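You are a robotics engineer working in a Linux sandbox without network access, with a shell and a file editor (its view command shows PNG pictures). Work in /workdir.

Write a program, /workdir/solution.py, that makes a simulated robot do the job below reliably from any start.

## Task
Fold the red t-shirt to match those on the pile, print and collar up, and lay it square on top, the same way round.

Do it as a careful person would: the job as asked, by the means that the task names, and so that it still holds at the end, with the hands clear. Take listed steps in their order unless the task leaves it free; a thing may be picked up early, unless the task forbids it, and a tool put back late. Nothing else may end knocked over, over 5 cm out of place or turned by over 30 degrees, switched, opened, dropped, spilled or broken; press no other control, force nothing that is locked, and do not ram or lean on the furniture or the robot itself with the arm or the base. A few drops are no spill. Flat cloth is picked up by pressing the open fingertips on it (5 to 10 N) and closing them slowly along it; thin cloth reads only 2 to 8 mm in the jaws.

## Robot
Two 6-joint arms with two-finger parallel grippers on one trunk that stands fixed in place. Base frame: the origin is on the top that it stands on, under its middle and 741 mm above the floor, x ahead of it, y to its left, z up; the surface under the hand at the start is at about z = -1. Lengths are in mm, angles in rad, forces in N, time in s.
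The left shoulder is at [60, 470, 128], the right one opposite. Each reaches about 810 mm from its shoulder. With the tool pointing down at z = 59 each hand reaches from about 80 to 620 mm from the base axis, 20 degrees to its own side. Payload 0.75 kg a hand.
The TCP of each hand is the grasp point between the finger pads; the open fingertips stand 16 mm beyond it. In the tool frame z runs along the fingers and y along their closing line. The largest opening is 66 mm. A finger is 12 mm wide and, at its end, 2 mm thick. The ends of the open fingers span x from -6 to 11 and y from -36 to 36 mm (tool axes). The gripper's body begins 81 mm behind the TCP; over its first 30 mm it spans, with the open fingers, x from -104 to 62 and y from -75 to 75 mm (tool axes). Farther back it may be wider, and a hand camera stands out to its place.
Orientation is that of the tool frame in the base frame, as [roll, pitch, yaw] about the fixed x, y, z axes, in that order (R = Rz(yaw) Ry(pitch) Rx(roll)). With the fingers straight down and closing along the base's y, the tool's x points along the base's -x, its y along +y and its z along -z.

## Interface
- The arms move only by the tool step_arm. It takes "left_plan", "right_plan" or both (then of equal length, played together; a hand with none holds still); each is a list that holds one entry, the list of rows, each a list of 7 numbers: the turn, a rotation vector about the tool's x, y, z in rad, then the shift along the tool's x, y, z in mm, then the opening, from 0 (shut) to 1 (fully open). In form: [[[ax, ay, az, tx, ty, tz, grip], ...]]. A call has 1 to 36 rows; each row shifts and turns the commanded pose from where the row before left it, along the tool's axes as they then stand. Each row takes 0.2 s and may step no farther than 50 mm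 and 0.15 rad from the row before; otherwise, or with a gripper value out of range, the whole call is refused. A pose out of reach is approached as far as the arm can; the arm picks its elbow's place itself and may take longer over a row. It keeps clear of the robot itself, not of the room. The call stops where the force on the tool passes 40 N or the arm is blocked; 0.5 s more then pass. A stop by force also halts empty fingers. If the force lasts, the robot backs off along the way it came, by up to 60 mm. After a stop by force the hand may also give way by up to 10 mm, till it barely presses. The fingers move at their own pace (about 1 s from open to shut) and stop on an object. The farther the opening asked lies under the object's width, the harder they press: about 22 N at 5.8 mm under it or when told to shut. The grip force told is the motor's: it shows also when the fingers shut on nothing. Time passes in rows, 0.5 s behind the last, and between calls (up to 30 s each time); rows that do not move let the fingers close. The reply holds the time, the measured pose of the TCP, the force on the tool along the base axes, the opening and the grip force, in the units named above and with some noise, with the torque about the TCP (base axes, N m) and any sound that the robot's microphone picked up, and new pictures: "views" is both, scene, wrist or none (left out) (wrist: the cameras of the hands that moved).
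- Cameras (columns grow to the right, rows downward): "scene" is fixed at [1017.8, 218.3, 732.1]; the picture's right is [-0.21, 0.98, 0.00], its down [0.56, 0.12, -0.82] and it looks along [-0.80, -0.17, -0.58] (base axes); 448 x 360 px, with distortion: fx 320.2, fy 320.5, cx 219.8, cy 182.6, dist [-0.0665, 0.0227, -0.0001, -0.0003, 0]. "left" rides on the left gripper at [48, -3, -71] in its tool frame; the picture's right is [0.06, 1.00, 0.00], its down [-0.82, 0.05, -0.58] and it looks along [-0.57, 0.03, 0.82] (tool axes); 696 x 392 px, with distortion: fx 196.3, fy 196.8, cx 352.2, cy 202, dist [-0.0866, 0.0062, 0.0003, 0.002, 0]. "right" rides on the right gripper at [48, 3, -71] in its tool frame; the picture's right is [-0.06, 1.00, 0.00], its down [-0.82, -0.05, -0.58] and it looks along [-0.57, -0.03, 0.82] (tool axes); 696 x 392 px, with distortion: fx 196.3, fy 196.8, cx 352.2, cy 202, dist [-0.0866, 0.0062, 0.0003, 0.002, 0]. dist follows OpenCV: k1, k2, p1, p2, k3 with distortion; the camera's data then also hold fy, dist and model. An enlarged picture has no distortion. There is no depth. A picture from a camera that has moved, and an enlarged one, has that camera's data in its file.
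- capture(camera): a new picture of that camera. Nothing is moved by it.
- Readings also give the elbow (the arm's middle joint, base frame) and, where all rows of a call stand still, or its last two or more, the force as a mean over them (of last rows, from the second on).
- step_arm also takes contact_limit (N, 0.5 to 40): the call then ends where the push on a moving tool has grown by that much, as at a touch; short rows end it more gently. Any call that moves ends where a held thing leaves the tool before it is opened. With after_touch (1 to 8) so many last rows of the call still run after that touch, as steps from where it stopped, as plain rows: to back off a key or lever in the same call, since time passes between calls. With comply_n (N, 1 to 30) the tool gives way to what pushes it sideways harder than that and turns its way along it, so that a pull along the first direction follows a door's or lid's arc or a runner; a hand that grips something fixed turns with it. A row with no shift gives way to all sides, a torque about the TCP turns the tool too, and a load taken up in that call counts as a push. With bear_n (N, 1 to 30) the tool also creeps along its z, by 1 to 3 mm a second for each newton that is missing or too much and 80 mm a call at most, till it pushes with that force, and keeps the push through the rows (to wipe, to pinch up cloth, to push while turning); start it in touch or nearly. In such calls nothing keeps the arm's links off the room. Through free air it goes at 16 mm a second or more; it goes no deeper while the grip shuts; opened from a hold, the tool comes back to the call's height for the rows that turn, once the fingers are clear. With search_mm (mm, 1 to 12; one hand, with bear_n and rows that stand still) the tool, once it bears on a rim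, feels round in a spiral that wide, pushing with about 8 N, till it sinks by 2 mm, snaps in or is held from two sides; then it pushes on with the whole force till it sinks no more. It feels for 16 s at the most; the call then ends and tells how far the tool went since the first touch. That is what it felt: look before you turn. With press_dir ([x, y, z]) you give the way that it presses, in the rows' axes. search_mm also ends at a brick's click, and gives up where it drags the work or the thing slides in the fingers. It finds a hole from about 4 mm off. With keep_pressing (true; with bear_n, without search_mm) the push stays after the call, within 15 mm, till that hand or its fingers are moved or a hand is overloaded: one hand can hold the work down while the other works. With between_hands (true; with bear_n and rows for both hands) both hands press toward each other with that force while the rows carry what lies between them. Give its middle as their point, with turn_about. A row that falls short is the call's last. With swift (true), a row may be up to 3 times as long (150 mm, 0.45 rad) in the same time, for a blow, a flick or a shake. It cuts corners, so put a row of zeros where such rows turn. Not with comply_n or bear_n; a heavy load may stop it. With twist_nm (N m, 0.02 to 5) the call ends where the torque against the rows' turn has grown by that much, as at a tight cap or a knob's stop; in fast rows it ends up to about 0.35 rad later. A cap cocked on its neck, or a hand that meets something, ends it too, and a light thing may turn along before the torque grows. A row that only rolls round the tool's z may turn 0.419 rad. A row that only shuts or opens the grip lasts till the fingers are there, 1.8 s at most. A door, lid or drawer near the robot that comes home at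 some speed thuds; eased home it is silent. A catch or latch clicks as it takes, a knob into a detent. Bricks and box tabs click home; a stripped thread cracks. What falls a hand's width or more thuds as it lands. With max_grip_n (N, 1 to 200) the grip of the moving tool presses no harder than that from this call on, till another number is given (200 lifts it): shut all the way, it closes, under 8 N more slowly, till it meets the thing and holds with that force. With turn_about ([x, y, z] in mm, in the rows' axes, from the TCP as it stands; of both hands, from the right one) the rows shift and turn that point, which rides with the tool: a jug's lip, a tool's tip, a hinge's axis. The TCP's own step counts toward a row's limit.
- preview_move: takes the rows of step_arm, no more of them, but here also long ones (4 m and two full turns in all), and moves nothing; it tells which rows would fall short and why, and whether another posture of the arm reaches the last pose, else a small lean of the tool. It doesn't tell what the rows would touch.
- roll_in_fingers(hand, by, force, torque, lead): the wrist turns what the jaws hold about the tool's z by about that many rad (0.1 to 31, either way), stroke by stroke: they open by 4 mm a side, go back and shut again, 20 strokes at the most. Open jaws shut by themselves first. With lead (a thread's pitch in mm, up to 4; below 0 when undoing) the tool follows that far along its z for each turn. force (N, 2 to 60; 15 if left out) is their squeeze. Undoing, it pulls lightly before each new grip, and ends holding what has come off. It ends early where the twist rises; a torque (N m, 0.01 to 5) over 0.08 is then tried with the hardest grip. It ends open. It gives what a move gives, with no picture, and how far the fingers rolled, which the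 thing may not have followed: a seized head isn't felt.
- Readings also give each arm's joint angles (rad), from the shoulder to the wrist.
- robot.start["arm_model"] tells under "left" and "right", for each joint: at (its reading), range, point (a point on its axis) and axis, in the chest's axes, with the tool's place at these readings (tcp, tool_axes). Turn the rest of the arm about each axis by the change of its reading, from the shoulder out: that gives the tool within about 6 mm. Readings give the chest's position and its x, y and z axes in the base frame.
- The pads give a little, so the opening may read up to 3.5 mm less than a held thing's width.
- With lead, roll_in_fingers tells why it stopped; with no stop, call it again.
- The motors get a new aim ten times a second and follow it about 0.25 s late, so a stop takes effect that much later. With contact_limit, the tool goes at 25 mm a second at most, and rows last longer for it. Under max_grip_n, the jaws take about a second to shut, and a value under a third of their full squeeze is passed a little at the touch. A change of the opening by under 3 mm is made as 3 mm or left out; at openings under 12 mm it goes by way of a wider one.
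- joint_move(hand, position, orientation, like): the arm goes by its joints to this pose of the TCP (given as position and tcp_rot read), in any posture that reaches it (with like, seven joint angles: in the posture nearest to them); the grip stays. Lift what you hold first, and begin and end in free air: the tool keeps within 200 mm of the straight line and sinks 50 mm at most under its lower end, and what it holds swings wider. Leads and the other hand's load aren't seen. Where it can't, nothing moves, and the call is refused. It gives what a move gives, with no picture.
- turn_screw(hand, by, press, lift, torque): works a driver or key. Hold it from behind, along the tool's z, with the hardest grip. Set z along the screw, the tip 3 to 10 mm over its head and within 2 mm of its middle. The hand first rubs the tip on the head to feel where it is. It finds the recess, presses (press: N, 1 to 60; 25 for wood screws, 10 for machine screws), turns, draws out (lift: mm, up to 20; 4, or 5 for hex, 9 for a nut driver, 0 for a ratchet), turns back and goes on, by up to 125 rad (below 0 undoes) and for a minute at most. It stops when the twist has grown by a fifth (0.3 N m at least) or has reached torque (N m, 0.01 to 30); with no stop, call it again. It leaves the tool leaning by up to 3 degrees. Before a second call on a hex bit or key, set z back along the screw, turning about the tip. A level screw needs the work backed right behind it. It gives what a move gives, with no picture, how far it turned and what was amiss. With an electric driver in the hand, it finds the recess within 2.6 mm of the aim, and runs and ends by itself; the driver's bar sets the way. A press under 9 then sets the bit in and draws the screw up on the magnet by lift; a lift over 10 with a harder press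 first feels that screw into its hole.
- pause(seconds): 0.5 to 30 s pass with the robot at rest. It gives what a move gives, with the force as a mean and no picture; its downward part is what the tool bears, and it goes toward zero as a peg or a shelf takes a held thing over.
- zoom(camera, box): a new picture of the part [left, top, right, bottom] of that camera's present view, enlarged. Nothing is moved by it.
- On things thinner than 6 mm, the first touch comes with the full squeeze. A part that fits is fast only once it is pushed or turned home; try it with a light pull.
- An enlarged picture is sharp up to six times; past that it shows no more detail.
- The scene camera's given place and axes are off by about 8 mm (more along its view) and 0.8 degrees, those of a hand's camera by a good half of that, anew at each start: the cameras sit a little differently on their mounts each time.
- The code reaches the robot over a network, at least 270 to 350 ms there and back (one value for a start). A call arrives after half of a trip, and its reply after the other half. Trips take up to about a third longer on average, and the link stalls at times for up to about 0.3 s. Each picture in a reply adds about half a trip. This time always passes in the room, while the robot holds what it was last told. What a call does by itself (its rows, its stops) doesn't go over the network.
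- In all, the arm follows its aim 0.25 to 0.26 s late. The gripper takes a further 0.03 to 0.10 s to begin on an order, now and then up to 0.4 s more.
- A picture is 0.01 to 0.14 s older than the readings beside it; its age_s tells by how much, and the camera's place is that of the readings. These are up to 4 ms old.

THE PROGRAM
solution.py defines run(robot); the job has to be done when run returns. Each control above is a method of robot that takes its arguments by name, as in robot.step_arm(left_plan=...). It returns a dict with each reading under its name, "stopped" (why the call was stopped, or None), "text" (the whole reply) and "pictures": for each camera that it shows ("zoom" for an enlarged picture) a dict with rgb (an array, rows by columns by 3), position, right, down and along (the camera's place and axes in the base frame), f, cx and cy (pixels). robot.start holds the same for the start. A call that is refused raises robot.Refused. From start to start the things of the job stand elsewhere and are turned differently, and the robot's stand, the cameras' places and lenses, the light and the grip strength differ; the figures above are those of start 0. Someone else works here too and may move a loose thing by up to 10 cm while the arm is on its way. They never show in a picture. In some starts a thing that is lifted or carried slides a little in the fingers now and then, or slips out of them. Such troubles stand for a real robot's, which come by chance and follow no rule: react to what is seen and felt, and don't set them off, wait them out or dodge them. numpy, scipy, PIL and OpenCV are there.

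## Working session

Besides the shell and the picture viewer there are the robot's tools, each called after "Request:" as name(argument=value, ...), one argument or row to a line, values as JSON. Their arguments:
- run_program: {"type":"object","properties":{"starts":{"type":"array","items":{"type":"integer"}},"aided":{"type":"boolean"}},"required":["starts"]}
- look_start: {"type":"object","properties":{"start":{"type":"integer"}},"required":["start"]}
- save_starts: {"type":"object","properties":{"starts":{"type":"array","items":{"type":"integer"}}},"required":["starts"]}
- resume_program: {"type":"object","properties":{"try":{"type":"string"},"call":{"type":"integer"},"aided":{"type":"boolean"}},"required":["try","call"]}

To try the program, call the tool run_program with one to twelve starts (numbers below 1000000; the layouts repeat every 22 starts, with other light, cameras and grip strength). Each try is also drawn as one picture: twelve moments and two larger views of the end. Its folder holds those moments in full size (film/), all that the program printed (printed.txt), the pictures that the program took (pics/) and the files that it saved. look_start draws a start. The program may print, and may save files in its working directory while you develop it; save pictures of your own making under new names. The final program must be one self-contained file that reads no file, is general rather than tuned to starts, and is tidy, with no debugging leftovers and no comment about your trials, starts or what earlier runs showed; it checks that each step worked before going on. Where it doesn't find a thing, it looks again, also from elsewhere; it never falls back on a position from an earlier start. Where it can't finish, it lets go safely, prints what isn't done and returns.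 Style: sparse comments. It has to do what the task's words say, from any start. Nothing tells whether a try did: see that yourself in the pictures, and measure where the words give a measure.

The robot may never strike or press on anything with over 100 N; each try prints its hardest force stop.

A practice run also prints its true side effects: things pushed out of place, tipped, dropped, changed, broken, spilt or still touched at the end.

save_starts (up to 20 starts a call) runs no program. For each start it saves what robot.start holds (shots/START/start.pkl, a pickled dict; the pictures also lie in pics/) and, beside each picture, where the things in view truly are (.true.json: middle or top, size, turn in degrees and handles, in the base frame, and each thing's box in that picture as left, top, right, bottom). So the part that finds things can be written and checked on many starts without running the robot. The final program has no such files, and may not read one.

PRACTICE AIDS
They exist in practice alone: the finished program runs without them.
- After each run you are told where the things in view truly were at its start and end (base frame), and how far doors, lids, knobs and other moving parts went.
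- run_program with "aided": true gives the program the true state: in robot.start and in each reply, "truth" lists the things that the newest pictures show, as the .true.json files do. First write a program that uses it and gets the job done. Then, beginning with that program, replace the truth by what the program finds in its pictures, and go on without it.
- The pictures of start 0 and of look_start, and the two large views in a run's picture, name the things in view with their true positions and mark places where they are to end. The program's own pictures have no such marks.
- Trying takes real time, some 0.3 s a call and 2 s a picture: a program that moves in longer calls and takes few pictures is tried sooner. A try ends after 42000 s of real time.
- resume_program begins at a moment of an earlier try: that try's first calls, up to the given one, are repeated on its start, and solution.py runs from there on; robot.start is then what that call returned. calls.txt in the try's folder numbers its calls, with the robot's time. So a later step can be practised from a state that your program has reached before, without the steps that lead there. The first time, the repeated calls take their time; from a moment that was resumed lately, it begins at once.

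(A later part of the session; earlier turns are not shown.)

```bash
cd /workdir && cat src/c_work.py
```

```text
# ---------------------------------------------------------------- looking and handling

# Poses of the left hand as x, y, z, yaw and lean; the right hand mirrors them.
SURVEY = [(250, 440, 270, 0, 0), (250, 300, 280, -0.7, 0), (350, 200, 400, 0, 0.6), (330, 150, 190, 0, 0),
          (330, 150, 190, 1.6, 0), (330, 400, 190, 1.6, 0), (250, 300, 280, 1.05, 0), (490, 320, 190, 0, 0)]
OVERVIEW = [(420, 280, 280, 0, 0), (210, 280, 290, 0, 0), (300, 200, 410, 2.1, 0.6)]
HOVER, BITE, EMPTY = 125.0, 29.0, 0.6


class TipGrip:
    """The fingers close across a tip. They lean away from the heap, narrow side to it, and so take nothing else."""

    tilt, leeway, follow, thickness = 0.0, 0.8, 0.0, (EMPTY, 6.2)

    def __init__(self, tip, turn):
        self.point, self.outward, self.turn = tip[0] - 17 * tip[1], tip[1], turn
        self.ways = [heading(angle_of(self.outward) + np.pi / 2)]

    def stance(self, way, skew):
        """Where the middle of the jaws comes down, and their opening."""
        return self.point, 0.72

    def dislike(self, yaw, lean):
        return 2 * abs(lean - 0.3) if heading(yaw) @ self.outward < 0 else 1.2 + 2 * abs(lean + 0.5)


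class EdgeGrip:
    """One finger comes down on the point, a bite inside an edge, and the other, a little lower, beside the edge.

    They close along one of the ways, give or take leeway; afterwards the hand turns by turn.
    """

    tilt, turn, follow, thickness = 0.06, 0.0, 0.0, (EMPTY, 12.0)

    def __init__(self, point, *ways, bite=BITE, leeway=0.55):
        self.point, self.ways, self.outward, self.bite, self.leeway = point, ways, ways[0], bite, leeway

    def stance(self, way, skew):
        span = (self.bite + 12) / np.cos(skew)
        return self.point + span / 2 * heading(angle_of(way) + skew), span / JAWS

    @staticmethod
    def dislike(yaw, lean):
        return 2 * abs(lean)


class LayerGrip(EdgeGrip):
    """The hand follows as it closes, so the inner finger stays put while the outer one scoops up every layer."""

    tilt, follow, thickness = 0.2, 15.0, (3.0, 14.0)


class Bench:
    """The arms, and what they know of the table, the pile and the shirt."""

    def __init__(self, robot):
        self.arms = Arms(robot)
        self.errors, self.level, self.floor = np.zeros(30), -4.0, None
        self.table, self.walled, self.fixed = None, False, STAND_BALLS
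        self.views = self.cloth = self.ink = self.mask = self.pile = self.home = self.moved = None
        self.stacked = False
        self.yaws, self.misses, self.trim = {}, {}, dict.fromkeys(HANDS, 0.0)

    def pictures(self):
        return [View(c, self.arms.reply).correct(self.errors) for c in self.arms.reply["pictures"]]

    def tour(self, poses, hands=HANDS):
        views = []
        for x, y, z, yaw, lean in poses:
            points = {h: [x, y * SIDE[h], z] for h in hands}
            self.arms.travel({h: reaching(h, p, yaw * SIDE[h], 1, lean * heading(bearing(h, p))) for h, p in points.items()},
                             views="both" if (x, y, z, yaw, lean) == poses[-1] else "wrist")
            views += self.pictures()
            if (x, y, z, yaw, lean) == OVERVIEW[1]:
                self.arms.resync()
        return views

    def survey(self, ahead):
        """Calibrates arms and cameras, and finds the table, the pile and the shirt."""
        self.errors, self.pile = np.zeros(30), None
        views = self.tour([(x + ahead, y + ahead, *rest) for x, y, *rest in SURVEY] + OVERVIEW)
        self.errors, self.level = calibrate(views)
        self.arms.set_offsets({"left": self.errors[:6], "right": self.errors[12:18]})
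        self.table = find_table(views, self.level)
        self.walled = is_walled(views, self.table, self.level)
        if self.walled:
            self.fixed = np.r_[STAND_BALLS, [[*self.table.place([0, self.table.length / 2 + 10 + 1e5]), 0, 1e5]]]
            dbg("walled")  #D
        dbg_keep("calibration", (self.errors, self.level, vars(self.table)))  #D
        latest = depth_in(cloth_map(views[-7:], self.level + 6)[0]) > 10
        dbg("stale views", [i for i, v in enumerate(views) if is_missing(v, latest, self.level)])  #D
        self.interpret([v for v in views[:-7] if not is_missing(v, latest, self.level)] + views[-7:])
        if not self.mask.any():
            raise Setback("no shirt in view")
        self.home = Box(self.pile.centre, self.pile.angle)
        self.feel_table()

    def feel_table(self):
        """Sets the fingertips gently on a bare spot, to learn at what height each hand reads the table."""
        spots = {}
        for h in HANDS:
            ring = SHOULDER[h][:2] + np.concatenate([r * heading(np.linspace(-1.5, 1.5, 41)).T for r in (290, 350, 410)])
            room = np.min([self.room(ring), -sample(depth_in(self.mask), ring), 190 - abs(ring[:, 1] * SIDE[h] - 330) / 1.5], axis=0)
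            spots[h] = np.array([*ring[room.argmax()], self.level, 0, 0, 0, 0.6])
        self.arms.travel(self.over(spots, HOVER))
        self.arms.run([{h: shifted(s, (0, 0, 14)) for h, s in spots.items()} | {"step": 25},
                       {h: shifted(s, (0, 0, -12)) for h, s in spots.items()} | {"step": 1.5}], contact_limit=25)
        felt = {h: np.clip(self.arms.measured(h)[2], self.level - 9, self.level + 3) for h in HANDS}
        dbg("felt", {h: round(z - self.level, 1) for h, z in felt.items()})  #D
        self.floor = np.mean(list(felt.values()))
        self.arms.move(self.over(spots, HOVER))

    def look(self, closely_at=None, track_pile=True):
        views = self.tour(OVERVIEW)
        if closely_at is not None:
            x, y = closely_at
            views += self.tour([(max(x + dx, 260), max(abs(y) + dy, 60), 200, 0, 0) for dx, dy in ((-40, -90), (90, 0), (-40, 90))],
                               HANDS[:1] if y > 0 else HANDS[1:])
        self.interpret(views, track_pile)

    def interpret(self, views, track_pile=True):
        self.views = views
        self.cloth, self.ink = cloth_map(views, self.level + 6)
        if track_pile:
            self.find_pile()
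        rest = blobs(morph(self.cloth & (self.pile.distance(GRID) > 12), cv2.MORPH_OPEN, 8), 12000)
        self.mask = rest[0] if rest else np.zeros_like(self.cloth)
        dbg("look", _n[0], "area", area(self.mask), "pile", self.pile.centre.round(), np.degrees(self.pile.angle).round(), round(self.pile.width), round(self.pile.length), round(self.pile.height - self.level), self.pile.own(self.pile.print).round())  #D
        dbg_map("look", views, self.level + 6, [self.mask], [self.pile, self.table], [t[0] for t in tips(self.mask)] if rest else [])  #D

    def find_pile(self):
        known = (self.pile.height, self.pile.angle) if self.pile else ()
        tops = [folded_top(self.views, blob, self.level, *known) for blob in blobs(self.cloth, 30000) if area(blob) < 90000]
        tops = [t for t in tops if t and t.height > self.level + 25 and area(t.mask ^ (t.distance(GRID) < 0)) < 0.2 * area(t.mask)
                and (self.pile is None or np.linalg.norm(t.centre - self.pile.centre) < 170)]
        if tops and self.moved == "pile":
            self.home = Box(self.home.centre + tops[0].centre - self.pile.centre, self.home.angle + tops[0].angle - self.pile.angle)
        if tops:
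            self.set_pile(tops[0])
        if self.pile is None:
            raise Setback("no pile in view")

    def set_pile(self, pile):
        self.pile = pile
        steps = np.linspace(-0.45, 0.45, 6)
        spots = pile.place(np.array(list(itertools.product(steps * pile.width, steps * pile.length))))
        self.arms.obstacles = np.r_[self.fixed, [[*p, pile.height - 36, 28] for p in spots]]

    def table_room(self, points):
        """How far points lie from the table's edge and the robot."""
        return np.min([-self.table.distance(points), np.linalg.norm(points, axis=-1) - 60,
                       *(Box(SHOULDER[h][:2], 0, 216, 210).distance(points) for h in HANDS)], axis=0)

    def room(self, points):
        return np.minimum(self.table_room(points), self.pile.distance(points) - 20)

    def cramped(self, hand, points):
        """By how much points lie too near the trunk or a wall, or too far behind the trunk, for a hand."""
        behind = np.where(points[..., 1] * SIDE[hand] > 60, 90, 120) - points[..., 0]
        wall = self.walled * (self.table.own(points)[..., 1] - self.table.length / 2 + 70)
        return np.max([160 - np.linalg.norm(points, axis=-1), behind, wall], axis=0).clip(0)

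    def pinches(self, hand, grip):
        """States that set both fingertips down at a grip, as (cost, state, the arm's balls)."""
        ahead = bearing(hand, grip.point)
        ground = self.floor + (self.pile.distance(grip.point) < 0) * (self.pile.height - self.level + 4)
        for (rank, way), turn, lean in itertools.product(enumerate(grip.ways), np.radians(np.arange(0, 360, 15)),
                                                         np.linspace(-0.8, 0.8, 17)):
            skew = wrap(2 * turn) / 2
            if abs(skew) > grip.leeway:
                continue
            yaw = ahead + wrap(angle_of(way) + np.pi / 2 + turn - ahead)
            middle, opening = grip.stance(way, skew)
            state = np.array([*middle, ground, yaw, *lean * heading(yaw) - grip.tilt * heading(angle_of(way) + skew), opening])
            balls = None if inverse(hand, shifted(state, (0, 0, 22)), 1) is None else arm_balls(hand, state, self.arms.obstacles)
            if balls is not None:
                outward = SIDE[hand] * (yaw + grip.turn)
                twist = max(abs(outward + 0.9) - 2.6, 0) + 0.05 * abs(outward - 1.2)
                yield 0.8 * rank + 0.6 * abs(skew) / grip.leeway + grip.dislike(yaw, lean) + twist, state, balls

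    def apart(self, wished, least=0.0):
        """States at the wished points that are in reach, with the wrists leaning apart as far as they need to."""
        middle = np.mean([s[:2] for s in wished.values()], axis=0)
        for kept, spread in [*itertools.product((1, 0.5, 0), least + np.arange(0, 0.7, 0.07)), (1, 0)]:
            states = {h: reaching(h, s[:3], s[3], s[6], kept * s[4:6] + spread * unit(middle - s[:2])) for h, s in wished.items()}
            if self.arms.fits(states, 22):
                break
        return states

    def holding(self, points, yaws, lean=(0, 0), spread=0.0, **pace):
        """A stop for shut hands, with heights above the table."""
        return self.apart({h: np.array([*p[:2], min(p[2] + self.floor, 235 + 1.3 * reach(h, p)), yaws[h], *lean, 0])
                           for h, p in points.items()}, spread) | pace

    def plan(self, grips, *legs, dearest=5.0):
        """The cheapest pinch from which the hands can follow the stops that the legs give for their yaws, or None."""
        options = [(sum(o[0] for o in choice), {h: o[1] for h, o in zip(grips, choice)})
                   for choice in itertools.product(*(list(self.pinches(h, g)) for h, g in grips.items()))
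                   if len(choice) < 2 or gap(choice[0][2], choice[1][2]) > 18]
        idle, tried = {h: self.aside(h) for h in HANDS if h not in grips}, []
        why = []  #D
        for cost, states in sorted(options, key=lambda o: o[0]):
            yaws = {h: s[3] + grips[h].turn for h, s in states.items()}
            if cost > dearest or len(tried) > 40 or tried.count(yaws) > 1:
                continue
            tried.append(yaws)
            try:
                stops = [self.over(states, 25)] + [stop for leg in legs for stop in leg(yaws)]
                if self.arms.is_free([self.over(states, HOVER)], idle | states) and self.arms.is_free(stops, idle | states):
                    dbg("plan", round(cost, 2), len(why), why[:1], {h: s.round(2).tolist() for h, s in states.items()})  #D
                    return states
                why.append(dbg_why(self.arms, stops, idle | states))  #D
            except Setback as e:  #D
                why.append(str(e))  #D
            except Setback:
                pass
        dbg("no plan", (len(options), [(h, g.point.round().tolist(), len(list(self.pinches(h, g)))) for h, g in grips.items()]), *[f"\n   {np.round(list(y.values()), 1)} {w}" for y, w in zip(tried, why)][::12])  #D
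        return None

    @staticmethod
    def aside(hand):
        return reaching(hand, [260, 480 * SIDE[hand], 290], 0, 1)

    def over(self, states, height, opening=None):
        return self.apart({h: shifted(s, (0, 0, height), opening) for h, s in states.items()})

    def check_unmoved(self, views):
        """Neither the shirt nor the pile may be missing where they were last seen, unless that was just looked into."""
        before, self.moved = self.moved, None
        for name, mask, height in (("pile", self.pile.mask, self.pile.height - 6), ("shirt", self.mask, self.level + 6)):
            if name != before and any(is_missing(v, mask, height) for v in views):
                self.moved = name
                raise Setback(f"the {name} has been moved")

    def close_on(self, states, grips):
        """Presses the open fingertips down, shuts them and lifts them a little. Returns why that ended early, or None."""
        arms = self.arms
        above = {h: shifted(s, (0, 0, np.sin(grips[h].tilt) * s[6] * JAWS / 2 + 14)) for h, s in states.items()}
        arms.move(self.over(states, 45), above | {"step": 16})
        down = {}
        for h, s in above.items():
            # The arm is softer the farther it reaches, so there the aim lies deeper.
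            depth = (np.interp(reach(h, s), [180, 270, 400, 500, 600, 800], [-1.5, 1.7, 3.8, 5.9, 8.5, 15])
                     - 4 * min(abs(s[4:6] @ heading(s[3])), 0.35) - np.clip(arms.lag(h)[2], -4, 1))
            down[h] = shifted(s, (*0.7 * arms.lag(h)[:2].clip(-8, 8), -14 - depth))
        arms.run([{h: shifted(s, (0, 0, self.trim[h])) for h, s in down.items()} | {"rows": 5}])
        self.misses |= {h: (arms.measured(h) - s)[:2] for h, s in states.items()}
        scooping = any(grips[h].follow for h in states)
        for again in (False, True, True):
            shut = {h: shifted(s, (*-grips[h].follow * grips[h].outward, self.trim[h] - 3 * scooping), 0) for h, s in down.items()}
            why = arms.run([shut | {"rows": 6 if scooping else 1}] + [{"rows": 4}] * (scooping or again) + [self.over(shut, 30)])
            if why is None or "force" not in why:
                break
            for h in down:
                self.trim[h] += 1.5 * (f"{h} hand" in why)
        for h in down:
            if arms.width(h) < EMPTY:
                self.trim[h] = max(self.trim[h] - 1, -2)
        return why

    def pinch(self, states, grips):
        """Takes hold of the cloth. A hand that gets too much or too little tries once more, farther out or in."""
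        arms = self.arms
        arms.travel({h: self.aside(h) for h in HANDS} | self.over(states, HOVER), views="wrist")
        dbg_map("hover", self.pictures(), self.level + 6, [self.mask], [s[:2] + np.outer([-1, 1], 33 * s[6] * heading(s[3] + np.pi / 2)) for s in states.values()])  #D
        self.check_unmoved(self.pictures())
        self.yaws = {h: s[3] + grips[h].turn for h, s in states.items()}
        why = self.close_on(states, grips)
        excess = {h: np.sign(arms.width(h) - np.clip(arms.width(h), *grips[h].thickness)) for h in states}
        shifts = {h: 7 * excess[h] * grips[h].outward for h in states if excess[h]}
        if shifts:
            dbg("REGRIP", excess)  #D
            arms.move({h: shifted(arms.state[h], (0, 0, -10)) for h in shifts},
                      {h: shifted(states[h], (0, 0, 14)) for h in shifts} | {"rows": 4})
            why = self.close_on({h: shifted(states[h], (*shift, 0)) for h, shift in shifts.items()}, grips)
            self.misses |= {h: self.misses[h] + shift for h, shift in shifts.items()}
        self.check_held(why)

    def check_held(self, why):
        for h in self.yaws:
            if not EMPTY < self.arms.width(h) < 15:
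                raise Setback(f"the {h} hand does not hold the cloth")
        if why:
            raise Setback(f"a move ended early: {why}")

    def carry(self, *stops, **options):
        options["views"] = "both"  #D
        self.check_held(self.arms.run(stops, **options))

    def let_go(self, brush=None, narrow=()):
        """Opens the fingers, brushes the edge between them flat, and draws them out along their length."""
        states, stops = {h: self.arms.state[h] for h in self.yaws}, []
        brush = brush or dict.fromkeys(states, (0, 0))
        for shift, pace in ((lambda h, s: (0, 0, 15 * abs(tool_axes(s)[2, 1])), {}), (lambda h, s: 0, {"rows": 2}),
                            (lambda h, s: (*brush[h], VAR['narrow_rise'] if h in narrow else 12), {"step": 16}),
                            (lambda h, s: -40 * tool_axes(s)[:, 2], {"step": 20}), (lambda h, s: (0, 0, HOVER - 40), {})):
            states = self.apart({h: drawn_in(h, shifted(s, shift(h, s), VAR['narrow'] if h in narrow and len(stops) < 3 else 0.45))
                                 for h, s in states.items()})
            stops.append(states | pace)
        self.arms.run(stops)
        self.yaws = {}

    def put_down(self):
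        """After a setback: lowers what is still held onto the free middle of the table, and lets go."""
        states = {h: self.arms.state[h] for h in self.yaws}
        held = [s for h, s in states.items() if self.arms.width(h) > EMPTY and s[2] > self.floor + 80]
        with contextlib.suppress(Setback):
            if held:
                shift = [300, -80 * np.sign(self.pile.centre[1])] - np.mean(held, axis=0)[:2]
                middle = np.mean(list(states.values()), axis=0)[:2]
                goals = {h: drawn_in(h, shifted(s, (*shift + 0.15 * (middle - s[:2]), 0)), 700) for h, s in states.items()}
                self.arms.run([self.holding({h: (max(s[0], 220), s[1], max(share * (s[2] - self.floor), 30)) for h, s in goals.items()},
                                            {h: s[3] for h, s in states.items()}, step=30) for share in (0.8, 0)])
            if states:
                self.let_go()
        shut = {h: shifted(self.arms.state[h], opening=0.6) for h in HANDS if self.arms.width(h) < 20}
        if shut:
            self.arms.run([shut])
        self.yaws = {}
```

```bash
cd /workdir && sed -n 1,300p src/d_job.py
```

```text
# ---------------------------------------------------------------- the steps of the job

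BODY_WIDTH, BODY_LENGTH = 335.0, 465.0
SLEEVE, SHOULDER_TIP, SHOULDER_SLOPE, PRINT_UP = 85.0, 397.0, 0.64, 314.0
COLLAR_LINE = np.r_[np.linspace([0, BODY_LENGTH - 10], [-200, BODY_LENGTH - 10], 5), [[-260, 410], [-330, 370]]]
RIM = np.array([p for p in itertools.product(np.linspace(-0.5, 0.5, 5), repeat=2) if 0.5 in np.abs(p)])
GYRATION = 90.0
MOST_STEPS = 30
VAR = {'taut': 28, 'jut': 74, 'flop': 45, 'tab': 85, 'pull': 55, 'narrow': 0.22, 'narrow_rise': 8, 'hem_in': 17, 'top_in': 10, 'drop': 17, 'ahead': 4}


def partly(yaws, grips, share):
    """The hands' yaws when they have made only a share of their turns."""
    return {h: yaws[h] - (1 - share) * grip.turn for h, grip in grips.items()}


class Job(Bench):
    """Shakes the shirt out, spreads it, folds both sides in, folds it in half and stacks it."""

    def __init__(self, robot):
        super().__init__(robot)
        self.collar_way = None
        self.folds = self.turns = 0
        self.leniency = 1.0
        self.shaken_by = []
        self.flaw = None

    @property
    def hands(self):
        """The hand on the pile's side, and the other one."""
        return HANDS if self.pile.centre[1] > 0 else HANDS[::-1]

    @property
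    def strip_width(self):
        return self.pile.width + 3

    @property
    def flap(self):
        """How much of each side is folded in; a soft crease takes up a little more."""
        return (BODY_WIDTH - self.strip_width) / 2 - 4

    @property
    def print_area(self):
        return area((self.ink > 0.4) & self.mask)

    def take(self, grips, *legs, **limits):
        """Pinches the cloth, unless the arms could not carry it along the legs."""
        states = self.plan(grips, *legs, **limits)
        if states:
            self.pinch(states, grips)
            self.collar_way, self.folds = None, 0
        return bool(states)

    def handle(self, grips, *legs, **release):
        if not self.take(grips, *legs):
            return False
        for leg in legs:
            self.carry(*leg(self.yaws))
        self.let_go(**release)
        return True

    def tip_pairs(self):
        """Pairs of tips for the left and right hand. Sleeves and hem corners lie far apart and away from the print."""
        ink = sum(cloth_map(self.views, self.level + z)[1] for z in (10, 25, 40)) * morph(self.mask, cv2.MORPH_DILATE, 10)
        near_print = cv2.GaussianBlur(ink, (0, 0), 45 / CELL)
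        near_print /= near_print.max() + 1e-3
        to_collar = np.zeros(2) if self.collar_way is None else heading(self.collar_way)

        def merit(pair):
            left, right = pair
            apart = left[0] - right[0]
            spent = any(np.linalg.norm(tip[0] - p) < 80 for tip in pair for p in self.shaken_by[:1])
            return (np.linalg.norm(apart) + 20 * unit(apart)[1] + (left[0] + right[0]) @ to_collar - 400 * spent
                    - 300 * (left[2] + right[2]) - 200 * sample(near_print, [left[0], right[0]]).sum())

        pairs = [p for p in itertools.permutations(tips(self.mask), 2) if unit(p[0][0] - p[1][0])[1] > -0.3]
        dbg("pairs", [(round(merit(p)), p[0][0].round().tolist(), p[1][0].round().tolist()) for p in sorted(pairs, key=merit, reverse=True)[:3]])  #D
        return [dict(zip(HANDS, p)) for p in sorted(pairs, key=merit, reverse=True)]

    def find_place(self, angles, handed, resting, border, reaches):
        """The frame that keeps resting points on the table, a border off the pile and (hand, point, least, most) in reach."""
        origins = GRID[::3, ::3].reshape(-1, 2)
        origins = origins[(origins[:, 0] > 60) & (abs(origins[:, 1]) < 480)]
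        options = []
        for angle in angles:
            frame = Flank([0, 0], angle, handed)
            cost = 3 * np.maximum(15 - self.table_room(origins[:, None] + frame.place(resting)).min(axis=1), 0)
            if len(border):
                cost += np.maximum(45 - self.pile.distance(origins[:, None] + frame.place(border)).min(axis=1), 0) ** 2 / 100
            for hand, point, least, most in reaches:
                points = origins + frame.place(point)
                distance = reach(hand, points)
                cost += ((distance - distance.clip(least, most)) ** 2 + self.cramped(hand, points) ** 2) / 40
                cost += 0.03 * abs(distance - distance.clip(least + 60, most - 80))
            options.append(Flank(origins[cost.argmin()], angle, handed))
            options[-1].cost = cost.min() + 15 * abs(angle - np.mean(angles))
        return min(options, key=lambda frame: frame.cost)

    def lane(self, length, span, farthest, border, grips):
        """A place to lay the shirt out, away from the robot, so that the hands get at the next (hand, point) grips."""
        inner, outer = self.hands
        reaches = [(h, [way * span / 2, up], least, most) for h, way in ((inner, 1), (outer, -1))
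                   for up, least, most in ((-20, 190, 680), (length - BITE, 230, farthest))]
        resting = [[-60, 0], [60, 0], [-150, length - 5], [150, length - 5]]
        return self.find_place(-SIDE[inner] * np.radians(np.arange(-5, 56, 5)), SIDE[inner], resting,
                               [*border, [0, 0], [0, length / 2]], reaches + [(h, p, 245, 660) for h, p in grips])

    def across(self, lane, up, z, span, yaws, tilt=0.0):
        """A stop with the hands across a lane. Tilt lowers the one on the pile's side."""
        return self.holding({h: (*lane.place([half * np.cos(tilt), up]), z - half * np.sin(tilt))
                             for h, half in zip(self.hands, (span / 2, -span / 2))}, yaws, spread=0.65 * abs(tilt))

    def laying(self, lane, span, length, yaws):
        """Stops that lay a shirt that hangs at full length along a lane, with a pleat if the lane is short."""
        hang, pleat, ahead = BODY_LENGTH - BITE + 14, (BODY_LENGTH - length) / 2, length - 100
        return [self.across(lane, up, z, span, yaws) | {"step": step} for up, z, step in (
            (-35, hang + 14, 12), (30, hang - 25, 14), (90, hang - 85, 25), (ahead, hang - ahead, 46),
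            (ahead - pleat, hang - ahead - pleat, 46), (length - BITE, 12, 46))]

    def shake_out(self, pair, folded):
        """Lifts the shirt by two tips, holds one above the other so that it unrolls, and lays it down."""
        lane = self.lane(320, 435, 725, np.linspace([175, -40], [240, 310], 5), zip(self.hands, ([150, 0], [-150, 0])))
        aloft = Flank([320, -210 * lane.handed], 0, lane.handed)
        grips = {h: TipGrip(tip, wrap(lane.angle + SIDE[h] * np.pi / 2 - angle_of(tip[1]))) for h, tip in pair.items()}
        span = min(np.linalg.norm(grips["left"].point - grips["right"].point), 420)

        def lift(yaws):
            return [self.across(aloft, 0, 200, span, yaws), self.across(aloft, 0, 320, span, yaws, min(span / 580, 0.5))]

        def stretch(yaws):
            return [self.across(aloft, 0, 320, 425, yaws, 0.5) | {"step": 5}]

        def lay(yaws, wide=435):
            return [self.across(aloft, 0, 380, wide - 15, yaws, wide / 435)] + [self.across(lane, up, z, wide, yaws) for up, z in (
                (100, 450), (-20, 400), (-20, 330), (300, 50), (315, 30), (290, 12))]

        dbg("shake_out", lane.corner, np.degrees(lane.angle).round(), round(lane.cost), round(span))  #D
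        if not self.take(grips, lift, stretch, lay, dearest=4 if folded else 2):
            return False
        self.carry(*lift(self.yaws))
        taut = self.arms.run(stretch(self.yaws), contact_limit=25)
        self.check_held(None)
        wide = np.linalg.norm((self.arms.measured("left") - self.arms.measured("right"))[:3]) - 10 if taut else 435
        stops = lay(self.yaws, wide)
        if taut:
            longer = [stops[0], self.across(lane, 0, 480, wide, self.yaws), *self.laying(lane, wide, 335, self.yaws)]
            stops = longer if self.arms.is_free(longer) else stops
        self.carry(*stops)

        # Should this not have opened the shirt, the next shake spares the tip that was held longer, or else thicker.
        ends = sorted(HANDS, reverse=True,
                      key=lambda h: (any(np.linalg.norm(pair[h][0] - p) < 80 for p in self.shaken_by), self.arms.width(h)))
        self.shaken_by = [self.arms.state[h][:2] for h in ends]
        self.let_go()
        return True

    def spread_out(self, flank):
        """Hangs the shirt up by its hem, so that the shoulders fall open, and lays it out."""
        inner, outer = self.hands
        span = min(flank.width, BODY_WIDTH + 10) - 2 * BITE
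        lanes = {length: self.lane(length, span, 660, [[170, 25], [210, 140], [160, 240], [160, length]],
                                   [(inner, [115, 35]), (outer, [130, length - 15])])
                 for length in (330, 360, 390, BODY_LENGTH)}
        length, lane = min(lanes.items(), key=lambda item: item[1].cost - 0.25 * item[0])
        corners = sorted((edge_near(self.mask, flank.place([out, 0])) for out in (-BITE, BITE - flank.width)),
                         key=lambda p: p @ heading(lane.angle - np.pi / 2))
        grips = {h: EdgeGrip(p + BITE * flank.up, -flank.up, unit(p - q)) for h, p, q in zip(HANDS, corners, corners[::-1])}
        grips["left"].turn = grips["right"].turn = turn = wrap(lane.angle + np.pi / 2 - angle_of(corners[0] - corners[1]))

        def lift(yaws):
            start = np.mean(corners, axis=0) + 100 * flank.up
            return [self.across(Flank(start + share * (lane.corner - start), lane.angle - (1 - share) * turn, lane.handed),
                                0, z, span, partly(yaws, grips, share)) for share, z in ((0, 250), (0.3, 440), (0.7, 490), (1, 480))]

        dbg("spread_out", lane.corner, np.degrees(lane.angle).round(), length, round(lane.cost), round(span))  #D
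        if not self.handle(grips, lift, lambda yaws: self.laying(lane, span, length, yaws),
                           brush=dict.fromkeys(HANDS, 40 * lane.up), narrow=HANDS):
            return False
        self.collar_way, self.turns, self.shaken_by = lane.angle + np.pi, 0, []
        return True

    def draw_in(self, pair):
        """Draws the shirt by one of two tips, so that they come to lie side by side between the arms."""
        spots = GRID[::4, ::4].reshape(-1, 2)
        crowded = 5 * np.maximum(50 - self.room(spots), 0)
        half = np.linalg.norm(pair["left"][0] - pair["right"][0]) / 2
        ahead = 310 + 0.5 * (310 - np.mean([tip[0][0] for tip in pair.values()]))
        goals = {h: spots[np.argmin(np.linalg.norm(spots - [ahead, half * SIDE[h] - 70 * SIDE[self.hands[0]]], axis=1) + crowded)]
                 for h in HANDS}
        middle = GRID[self.mask].mean(axis=0)
        for end in sorted(HANDS, key=lambda h: -np.linalg.norm(goals[h] - middle)):
            tip, goal = pair[end], goals[end]
            hand = min(HANDS, key=lambda h: abs(reach(h, tip[0]) - 380))
            grip = TipGrip(tip, np.clip(wrap(angle_of(goal - middle) - angle_of(tip[1])), -1, 1))
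            dbg("draw_in", tip[0], goal)  #D
            if np.linalg.norm(goal - tip[0]) > 70 and self.handle(
                    {hand: grip}, lambda yaws: [self.holding({hand: (*goal, z)}, yaws, step=35) for z in (35, 10)]):
                return True
        return False

    def folding_place(self):
        """Where the near crease should lie for folding: collar toward the pile, all later grips within reach."""
        sleeve_hand, hem_hand = self.hands
        side, seam = SIDE[sleeve_hand], self.flap - BODY_WIDTH
        resting = [[0, 0], [0, BODY_LENGTH - 25], [seam + 15, 15], [seam - SLEEVE + 35, 340]]
        reaches = [(hem_hand, [0, 0], 190, 600), (sleeve_hand, [15, BODY_LENGTH - 50], 245, 600),
                   (hem_hand, [seam + 15, BITE], 245, 600), (sleeve_hand, [seam - SLEEVE + 25, 335], 0, 660),
                   (hem_hand, [15 - self.strip_width, BODY_LENGTH - 25], 0, 570), (sleeve_hand, [-15, 280], 0, 600)]
        return self.find_place(side * np.radians(np.arange(86, 111, 4)), side, resting, COLLAR_LINE, reaches)

    def turn_over(self, flank):
        """Hangs the shirt up by a line along one side, and lays it toward the robot with its other face up.

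        What lies beyond that line falls to the upper side, so a shirt that lay print up gets its first fold this way.
        """
        sleeve_hand, hem_hand = self.hands
        goal, print_up = self.folding_place(), self.print_area > 1500
        upper, inset, hem_inset = flank, BITE, BITE
        if print_up:
            chest, inset, hem_inset = print_frame(self.ink, self.mask, flank.angle), self.flap - VAR['top_in'], self.flap - VAR['hem_in']
            upper = Flank(chest.place([-flank.handed * BODY_WIDTH / 2, -PRINT_UP]), chest.angle, flank.handed)
        out, up = upper.own(GRID[self.mask]).T
        line = min(-inset, out[up > 0.8 * up.max()].max() - 20)
        top, usual = up[abs(out - line) < 3].max(), SHOULDER_TIP + SHOULDER_SLOPE * inset
        grips = {hem_hand: EdgeGrip(edge_near(self.mask, flank.place([-hem_inset, 0])) + BITE * flank.up, -flank.up),
                 sleeve_hand: EdgeGrip(upper.place([line, top - BITE - 3]), upper.way(heading(1.27)), bite=BITE + 2)}
        held = {hem_hand: BITE - 10, sleeve_hand: np.clip(top - 6, usual - 15, 440) - BITE - 13 + VAR['taut']}
        start, mean = np.mean([g.point for g in grips.values()], axis=0) - 100 * flank.out, np.mean(list(held.values()))
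        angle = angle_of(grips[sleeve_hand].point - grips[hem_hand].point)
        grips["left"].turn = grips["right"].turn = turn = wrap(goal.angle - angle)
        body = BODY_WIDTH - inset
        drop = body + SLEEVE

        def lift(yaws):
            stops = []
            for share, z in ((0, 180), (0.25, drop - 60), (0.5, drop + 25), (0.75, drop + 35), (1, drop + 35)):
                frame = Flank(start + share * (goal.place([-200, mean]) - start), angle + share * turn, goal.handed)
                stops.append(self.holding({h: (*frame.place([0, (u - mean) * min(0.94 + share / 8, 1)]), z) for h, u in held.items()},
                                          partly(yaws, grips, share)))
            return stops

        def lay(yaws):
            return [self.holding({h: (*goal.place([-away, u]), z) for h, u in held.items()}, yaws, step=step)
                    for away, z, step in ((drop + pull, drop + 35, 30), (drop + pull, drop + 12, 8), (body + pull, body, 22),
                                          (85, 80, 35), (0, 16, 25))]

        for pull in (VAR['pull'], 20, -20) if print_up else (-20, -60):
            dbg("turn_over", round(line), goal.corner, np.degrees(goal.angle).round(), round(goal.cost), pull, round(top), round(usual))  #D
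            if self.handle(grips, lift, lay, brush={hem_hand: -25 * goal.up, sleeve_hand: 25 * goal.up}):
                self.collar_way, self.folds, self.turns = goal.angle, int(print_up), self.turns + 1
                return True
        return False

    def fold_side(self, flank):
        """Folds the second side in by its hem corner and cuff, so that the shirt is as wide as the pile."""
        sleeve_hand, hem_hand = self.hands
        out, up = flank.own(GRID[self.mask]).T
        cuff = flank.place([out.max() - 38, up[abs(out - out.max() + 25) < 5].mean()])
        grips = {hem_hand: EdgeGrip(edge_near(self.mask, flank.place([0, BITE])) - BITE * flank.out, flank.out, -flank.up),
                 sleeve_hand: EdgeGrip(cuff, flank.out, bite=34)}
        held = {h: flank.own(grip.point) for h, grip in grips.items()}
        rungs = np.arange(30, flank.length - 50, 10)
        slope, far = theilslopes([out[abs(up - r) < 5].min() for r in rungs], rungs, method="joint")[:2]
        creases = {h: far + slope * p[1] + self.strip_width for h, p in held.items()}
        held[sleeve_hand][1] += 6

        def swing(yaws):
            return [self.holding({h: (*flank.place([creases[h] + (p[0] - creases[h]) * np.cos(angle), p[1]]),
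                                      18 + 12 * (h == sleeve_hand) * angle / np.pi + 0.7 * (p[0] - creases[h]) * np.sin(angle))
                                  for h, p in held.items()}, yaws, 0.16 * angle * flank.out, step=30)
                    for angle in np.radians([50, 90, 130, 160, 180])]

        dbg("fold_side", held, creases)  #D
        if not self.handle(grips, swing, brush={hem_hand: -38 * flank.out, sleeve_hand: -28 * flank.out}, narrow=[hem_hand]):
            return False
        self.collar_way, self.folds = flank.angle, 2
        return True

    def sides_at(self, box, up):
        """Where the shirt's two sides lie across a box."""
        own = box.own(GRID[self.mask])
        return np.percentile(own[abs(own[:, 1] - up) < 8, 0], [0.5, 99.5])

    def fold_in_half(self, strip, hands, shift):
        """Lifts the shoulders, which draws the hem within reach, and lays them a little beyond it."""
        own, bite, jut = strip.own(GRID[self.mask]), 36, VAR['jut']
        collar, hem = np.percentile(own[:, 1], 99.8), -strip.length / 2
        near_first = sorted(self.sides_at(strip, collar - 65) + [17, -17], key=lambda a: a * strip.across[0])
        held = {h: np.array([a, own[abs(own[:, 0] - a) < 4, 1].max() - bite]) for h, a in zip(hands, near_first)}
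        grips = {h: EdgeGrip(strip.place(p), strip.up, bite=bite, leeway=0.3) for h, p in held.items()}
        line, shift = np.mean([p[1] for p in held.values()]), shift * np.sign(strip.across[0])
        fold_edge = np.linspace([-strip.width / 2, (hem + collar - jut) / 2], [strip.width / 2, (hem + collar - jut) / 2], 7)
        draw = next(d for d in range(0, 355, 5) if self.pile.distance(strip.place(fold_edge + [0, d])).min() < 32
                    or max(reach(h, strip.place([p[0], hem + d])) for h, p in held.items()) < 585 or d == 350
                    or max(reach(h, strip.place(p + [0, d - 135])) for h, p in held.items()) > 750 and d > 150)

        def at(aside, up, z, slope, yaws, lean=0.0):
            """A stop for the middle of the line between the hands, where the cloth rises toward the collar by slope."""
            return self.holding({h: (*strip.place([1.047 * p[0] + aside, up + (p[1] - line) * np.cos(slope)]),
                                     z + (p[1] - line) * np.sin(slope)) for h, p in held.items()}, yaws, lean * strip.up, step=31)
```

```bash
cd /workdir && sed -n 300,570p src/d_job.py
```

```text
                                     z + (p[1] - line) * np.sin(slope)) for h, p in held.items()}, yaws, lean * strip.up, step=31)

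        def lift(yaws):
            return [at(shift / 2, line, 100, 0.7, yaws), at(shift, line + draw - 125, 225, 1.2, yaws)]

        def lay(yaws, end=hem + draw, aside=shift):
            return [at(aside + (shift - aside) * back / 290, end - jut + collar - line + back, z, slope, yaws, lean)
                    for back, z, slope, lean in ((275, 110, 1.9, 0), (110, 100, 2.6, 0.1), (25, 60, 2.95, 0.2), (0, 27, np.pi, 0.3))]

        dbg("fold_in_half", strip.centre.round(), round(strip.width), round(strip.length), collar, held, draw, jut)  #D
        if not self.take(grips, lift, lay):
            return False
        self.carry(*lift(self.yaws), views="both")
        across, up = strip.own(GRID[cloth_map(self.pictures(), self.level + 8)[0]]).T
        near_hem, end, aside = (abs(across - shift / 2) < strip.width / 2 + 35) & (abs(up - hem - draw) < 90), hem + draw, shift
        if area(near_hem) > 3000:
            end = np.percentile(up[near_hem], 4)
            sides = np.percentile(across[near_hem & (up < end + 50)], [2, 98])
            aside = sides.mean() - np.mean(near_first) if abs(np.ptp(sides) - strip.width) < 30 else shift
        dbg("hem end", hem + draw, end, aside)  #D
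        dbg_map("drawn", self.pictures(), self.level + 8, [cloth_map(self.pictures(), self.level + 8)[0]], [strip.place([[-120, end], [120, end]])])  #D
        self.carry(*lay(self.yaws, end, aside))
        self.let_go(dict.fromkeys(HANDS, -VAR['flop'] * strip.up))
        self.collar_way, self.folds = strip.angle + np.pi, 3
        return True

    def stack(self, packet):
        """Lifts the folded shirt by both sides of its open end, and lays it on the pile fold first."""
        pile, bite = self.pile, 38
        collar = np.percentile(packet.own(GRID[self.mask])[:, 1], 99.5)
        line = collar - VAR['tab']
        sides = dict(zip(HANDS, sorted(self.sides_at(packet, line), key=lambda a: -a * pile.across[1])))
        grips = {h: LayerGrip(packet.place([a - np.sign(a) * bite, line]), np.sign(a) * packet.across, bite=bite, leeway=0.3)
                 for h, a in sides.items()}
        grips["left"].turn = grips["right"].turn = turn = wrap(pile.angle - packet.angle)
        half = (np.ptp(list(sides.values())) + pile.width) / 4 - 21
        held = {h: np.array([np.sign(a) * half, 0]) for h, a in sides.items()}
        top, hang = pile.height - self.level + 5, line + packet.length / 2
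        end = line - (collar - packet.length / 2) / 2 + VAR['ahead']
        first = end - hang - 15

        def over(frame, up, z, yaws, pitch=0.0, step=30):
            return self.holding({h: (*frame.place(p + [0, up]), z) for h, p in held.items()},
                                yaws, pitch * frame.up, LayerGrip.tilt, step=step)

        def lift(yaws):
            start = packet.place([0, line - 0.5 * hang])
            return [over(Box(start + share * (pile.place([0, first]) - start), packet.angle + share * turn), 0,
                         top + hang + 30, partly(yaws, grips, share)) for share in np.linspace(0, 1, 5)]

        def touch(yaws):
            return [over(pile, up, top + z, yaws, pitch) for up, z, pitch in (
                (first, hang + 5, 0), (end - 75, 100, 0.5), (end - 22, 58, 0.5))]

        def lay(yaws):
            return [over(pile, end - 30, top + VAR['drop'] + 8, yaws, 0.5, 15), over(pile, end, top + VAR['drop'], yaws, 0, 15)]

        dbg("stack", packet.centre, packet.angle, packet.width, packet.length, turn, sides, round(hang), round(end))  #D
        if not self.take(grips, lift, touch, lay):
            return False
        for h in HANDS:
            held[h] += packet.own(packet.centre + self.misses[h])
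        dbg("held", held)  #D
        for leg in (lift, touch, lay):
            self.carry(*leg(self.yaws))
        self.carry({h: shifted(self.arms.state[h], self.arms.lag(h).clip([-8, -8, 0], 8)) for h in HANDS})
        self.let_go({h: 28 * np.sign(a) * pile.across for h, a in sides.items()})
        self.stacked = True
        return True

    def awkwardness(self, pile):
        """By how much a pile misses the zone in which both hands can lay a shirt on it."""
        misses = []
        for h in HANDS:
            across = SIDE[h] * np.sign(pile.across[1]) * (pile.width / 2 - 30)
            spots = pile.place([[across, -pile.length / 2 - 25], [across, pile.length / 2 - 50]])
            misses += [reach(h, spots) - reach(h, spots).clip([230, 190], [735, 680]), self.cramped(h, spots)]
        return np.linalg.norm(misses)

    def intrusion(self, pile):
        """How far a pile reaches into the middle of the table, which is needed for folding."""
        return max(160 - (pile.place(RIM * [pile.width, pile.length])[:, 1] * SIDE[self.hands[0]]).min(), 0)

    def slides(self):
        """Arcs along which a push on one side moves the pile, as (effort, its poses, that side, the push's slant)."""
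        pile = self.pile
        for face, slant, distance, turn in itertools.product(range(4), np.linspace(-0.3, 0.3, 5), range(15, 340, 15),
                                                             np.linspace(-0.9, 0.9, 19)):
            way = pile.angle + (face - 1) * np.pi / 2 + slant
            if GYRATION ** 2 * abs(turn) / distance + 110 * abs(slant) < (78, 62)[face % 2]:
                yield 0.1 * distance + 15 * abs(turn) + 20 * abs(slant), [
                    Box(pile.centre + distance * k * np.sinc(turn * k / 2 / np.pi) * heading(way + turn * k / 2),
                        pile.angle + turn * k, pile.width, pile.length) for k in np.linspace(0, 1, 5)]

    def pushing(self, poses):
        """Stops at which the open fingertips of one hand push a box through its poses, or None."""
        first, way = poses[0], poses[2].own(poses[3].centre) - poses[2].own(poses[1].centre)
        inward = heading(np.round(angle_of(way) / np.pi * 2) * np.pi / 2)
        beside = GYRATION ** 2 * (poses[3].angle - poses[1].angle) * np.array([way[1], -way[0]]) / (way @ way)
        place = beside - way * (abs(inward) @ [first.width, first.length] / 2 + 5 + beside @ inward) / (way @ inward)
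        steps = [(first, 55, 90), (first, 45, 10), *((p, 0, 10) for p in poses), (poses[-1], 20, 14), (poses[-1], 30, 90)]
        for lean, hand in itertools.product((0.5 if self.stacked else 0.35, 0.3, 0.2, 0.6, 0.1), self.hands):
            ahead = bearing(hand, poses[2].place(place))
            yaw = ahead + wrap(angle_of(poses[2].place(inward) - poses[2].centre) + np.pi - ahead)
            states = [np.array([*p.place(place - back * inward), self.floor + z, yaw + p.angle - poses[2].angle,
                                *lean * (p.place(inward) - p.centre), 1]) for p, back, z in steps]
            if all(inverse(hand, s, 1) is not None for s in states[1:-1]):
                states = [reaching(hand, s[:3], s[3], 1, s[4:6]) for s in states]
                if all(arm_balls(hand, s, self.fixed) is not None for s in states):
                    return [{hand: s} for s in states]
        return None

    def shove(self, cost, both_ways=True):
        """Slides the pile to where cost is least, and from where it can be slid back. Returns False if no push helps."""
        keep_off = depth_in(self.mask)

        def crowding(poses):
            points = np.concatenate([p.place(RIM * [p.width, p.length]) for p in poses])
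            return max(25 - self.table_room(points).min(), 0) + max(35 + sample(keep_off, points).max(), 0)

        present = cost(self.pile)
        options = [(cost(poses[-1]) + effort + 3 * crowding(poses[2:]), poses)
                   for effort, poses in self.slides() if cost(poses[-1]) < present - 18]
        for _, poses in sorted(options, key=lambda o: o[0])[:300]:
            stops = self.pushing(poses)
            if stops and sample(keep_off, [s[:2] for stop in stops for s in stop.values()]).max() < -45 and (
                    not both_ways or self.pushing(poses[::-1])):
                dbg("shove", stops[2], round(present), round(cost(poses[-1])), poses[-1].centre.round(), np.degrees(poses[-1].angle).round())  #D
                self.arms.travel({h: self.aside(h) for h in HANDS} | stops[0], views="both")
                self.check_unmoved(self.pictures())
                self.arms.move(*(stop | {"step": 22} for stop in stops[1:]))
                self.set_pile(lost := self.pile.carried_to(poses[-1]))
                self.look(poses[-1].centre)
                if self.pile is lost:
                    raise Setback("the pile is not where it was pushed")
                return True
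        return False

    def shove_until(self, cost, enough, **options):
        for _ in range(4):
            if cost(self.pile) < enough or not self.shove(cost, **options):
                break

    def clear_folding_place(self):
        if self.intrusion(self.pile) > 45:
            self.shove(lambda pile: self.intrusion(pile) + 0.6 * self.awkwardness(pile))

    def misplacement(self, pile):
        return np.hypot(np.linalg.norm(pile.centre - self.home.centre), 100 * wrap(pile.angle - self.home.angle))

    def inspect(self):
        """Checks the shirt on the pile. One that lies badly is taken off again, as long as patience lasts."""
        self.flaw = "the shirt on the pile could not be checked"
        self.look(self.pile.centre, track_pile=False)
        pile = self.pile
        top = folded_top(self.views, self.cloth & (pile.distance(GRID) < 80), self.level, angle=pile.angle)
        dbg_map("end", self.views, pile.height + 20, [], [pile])  #D
        if top is None:
            self.flaw = "the shirt on the pile shows no print"
        else:
            low, high = np.percentile(pile.own(GRID[top.mask]), [0.3, 99.7], axis=0)
            beyond = np.array([-low, high]) - [pile.width / 2, pile.length / 2]
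            dbg("TOP", pile.own(top.centre).round(), round(top.width), round(top.length), np.degrees(wrap(top.angle - pile.angle)).round(), top.height - self.level, (pile.own(top.print) - pile.own(pile.print)).round(), beyond.T.ravel().round())  #D
            square = -28 < beyond.min() and beyond.max() < 28 and abs(wrap(top.angle - pile.angle)) < 0.22
            self.flaw = None if square else "the shirt does not lie square on the pile"
        if self.flaw and self.leniency < 2:
            self.leniency += 0.25
            ways = {h: SIDE[h] * np.sign(pile.across[1]) for h in HANDS}
            shoulders = {h: (pile.place([way * (pile.width / 2 - 30), pile.length / 2 - 40]), unit(way * pile.across + pile.up))
                         for h, way in ways.items()}
            self.stacked = False
            self.stacked = not self.shake_out(shoulders, True)
        if self.stacked and top:
            pile.height, pile.mask = top.height, top.mask
            self.set_pile(pile)

    def is_tidy(self, box, far):
        """Whether the folds made so far came out as they should."""
        if self.folds == 1:
            misses = [(far.width + self.flap - BODY_WIDTH) / 24, (far.length - BODY_LENGTH) / 35] if far.whole else [np.inf]
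        else:
            length = BODY_LENGTH if self.folds == 2 else self.pile.length + 15
            misses = [(box.width - self.strip_width) / 24, (box.length - length) / 35,
                      box.distance(outline(self.mask)).max() / 32, (area(self.mask) / (box.width * box.length) - 1) / 0.09]
        if self.folds < 3:
            misses.append(self.print_area / 600)
        elif self.print_area > 6000:
            misses.append(box.own(GRID[(self.ink > 0.4) & self.mask].mean(axis=0))[0] / 30)
        else:
            return False
        dbg("tidy", self.folds, np.round(misses, 2))  #D
        return np.abs(misses).max() < self.leniency

    def fold_on(self):
        """Makes the next fold. Turning the shirt over undoes an untidy one. Returns False if neither is possible."""
        box = fit_box(self.mask, self.collar_way)
        far = flank_of(self.mask, box, -SIDE[self.hands[0]])
        dbg("box", self.folds, box.centre.round(), np.degrees(box.angle).round(), round(box.width), round(box.length), "ink", self.print_area, "far", {k: np.round(v * 1.0, 2).tolist() for k, v in vars(far).items() if k in "corner angle width length whole"})  #D
        if self.folds and not self.is_tidy(box, far):
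            self.leniency += 0.25
        elif self.folds == 1 and self.fold_side(far):
            return True
        elif self.folds == 2 and any(self.fold_in_half(box, hands, shift)
                                     for hands in (self.hands, self.hands[::-1]) for shift in (0, 25, 50)):
            return True
        elif self.folds == 3:
            self.shove_until(self.awkwardness, 30)
            if self.stack(fit_box(self.mask, box.angle)):
                self.inspect()
                return True
        patience = 6 if self.print_area > 1500 else 3
        return box.length > BODY_LENGTH - 120 and self.turns < patience and self.turn_over(far)

    def next_step(self):
        """Does what the shirt's present shape calls for."""
        if not self.mask.any():
            self.interpret(self.tour(SURVEY + OVERVIEW))
        if not self.mask.any():
            raise Setback("no shirt in view")
        if self.folds < 3:
            self.clear_folding_place()
        if self.collar_way is not None:
            done = self.fold_on()
        else:
            done = any(self.spread_out(flank) for flank in flanks(self.mask) if flank.doubt < 25 or self.shaken_by)
        if not done and not any(self.shake_out(pair, self.folds > 0) or self.draw_in(pair) for pair in self.tip_pairs()[:4]):
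            raise Setback("the shirt is out of reach")

    def attempt(self, action, *arguments, **options):
        """Whether an action went through. If not, the hands are emptied."""
        try:
            action(*arguments, **options)
        except (Setback, ValueError, IndexError) as setback:
            print(f"Setback: {setback}.")
            dbg("SETBACK", traceback.format_exc() if not isinstance(setback, Setback) else setback)  #D
            if not isinstance(setback, Setback):
                self.collar_way, self.folds = None, 0
            self.put_down()
            return False
        return True


def run(robot):
    job = Job(robot)
    dbg_job(job)  #D
    if not any(job.attempt(job.survey, ahead) for ahead in (0, 40, 80)):
        print("Not done: the shirt and the pile were not both found.")
        return
    for _ in range(MOST_STEPS):
        job.attempt(job.next_step)
        if job.stacked:
            break
        job.attempt(job.look) or job.attempt(job.look)
        if dbg_enough(job): break  #D
    for _ in range(3):
        if job.attempt(job.shove_until, job.misplacement, 27, both_ways=False):
            break
        job.attempt(job.look)
    job.attempt(job.arms.travel, {h: job.aside(h) for h in HANDS})
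    dbg_end(job)  #D

    undone = [job.flaw if job.stacked else "the shirt does not lie folded on the pile",
              job.misplacement(job.pile) > 50 and "the pile is not back in its place"]
    print("Not done: " + "; ".join(filter(None, undone)) + "." if any(undone) else "The shirt lies folded on the pile.")
```

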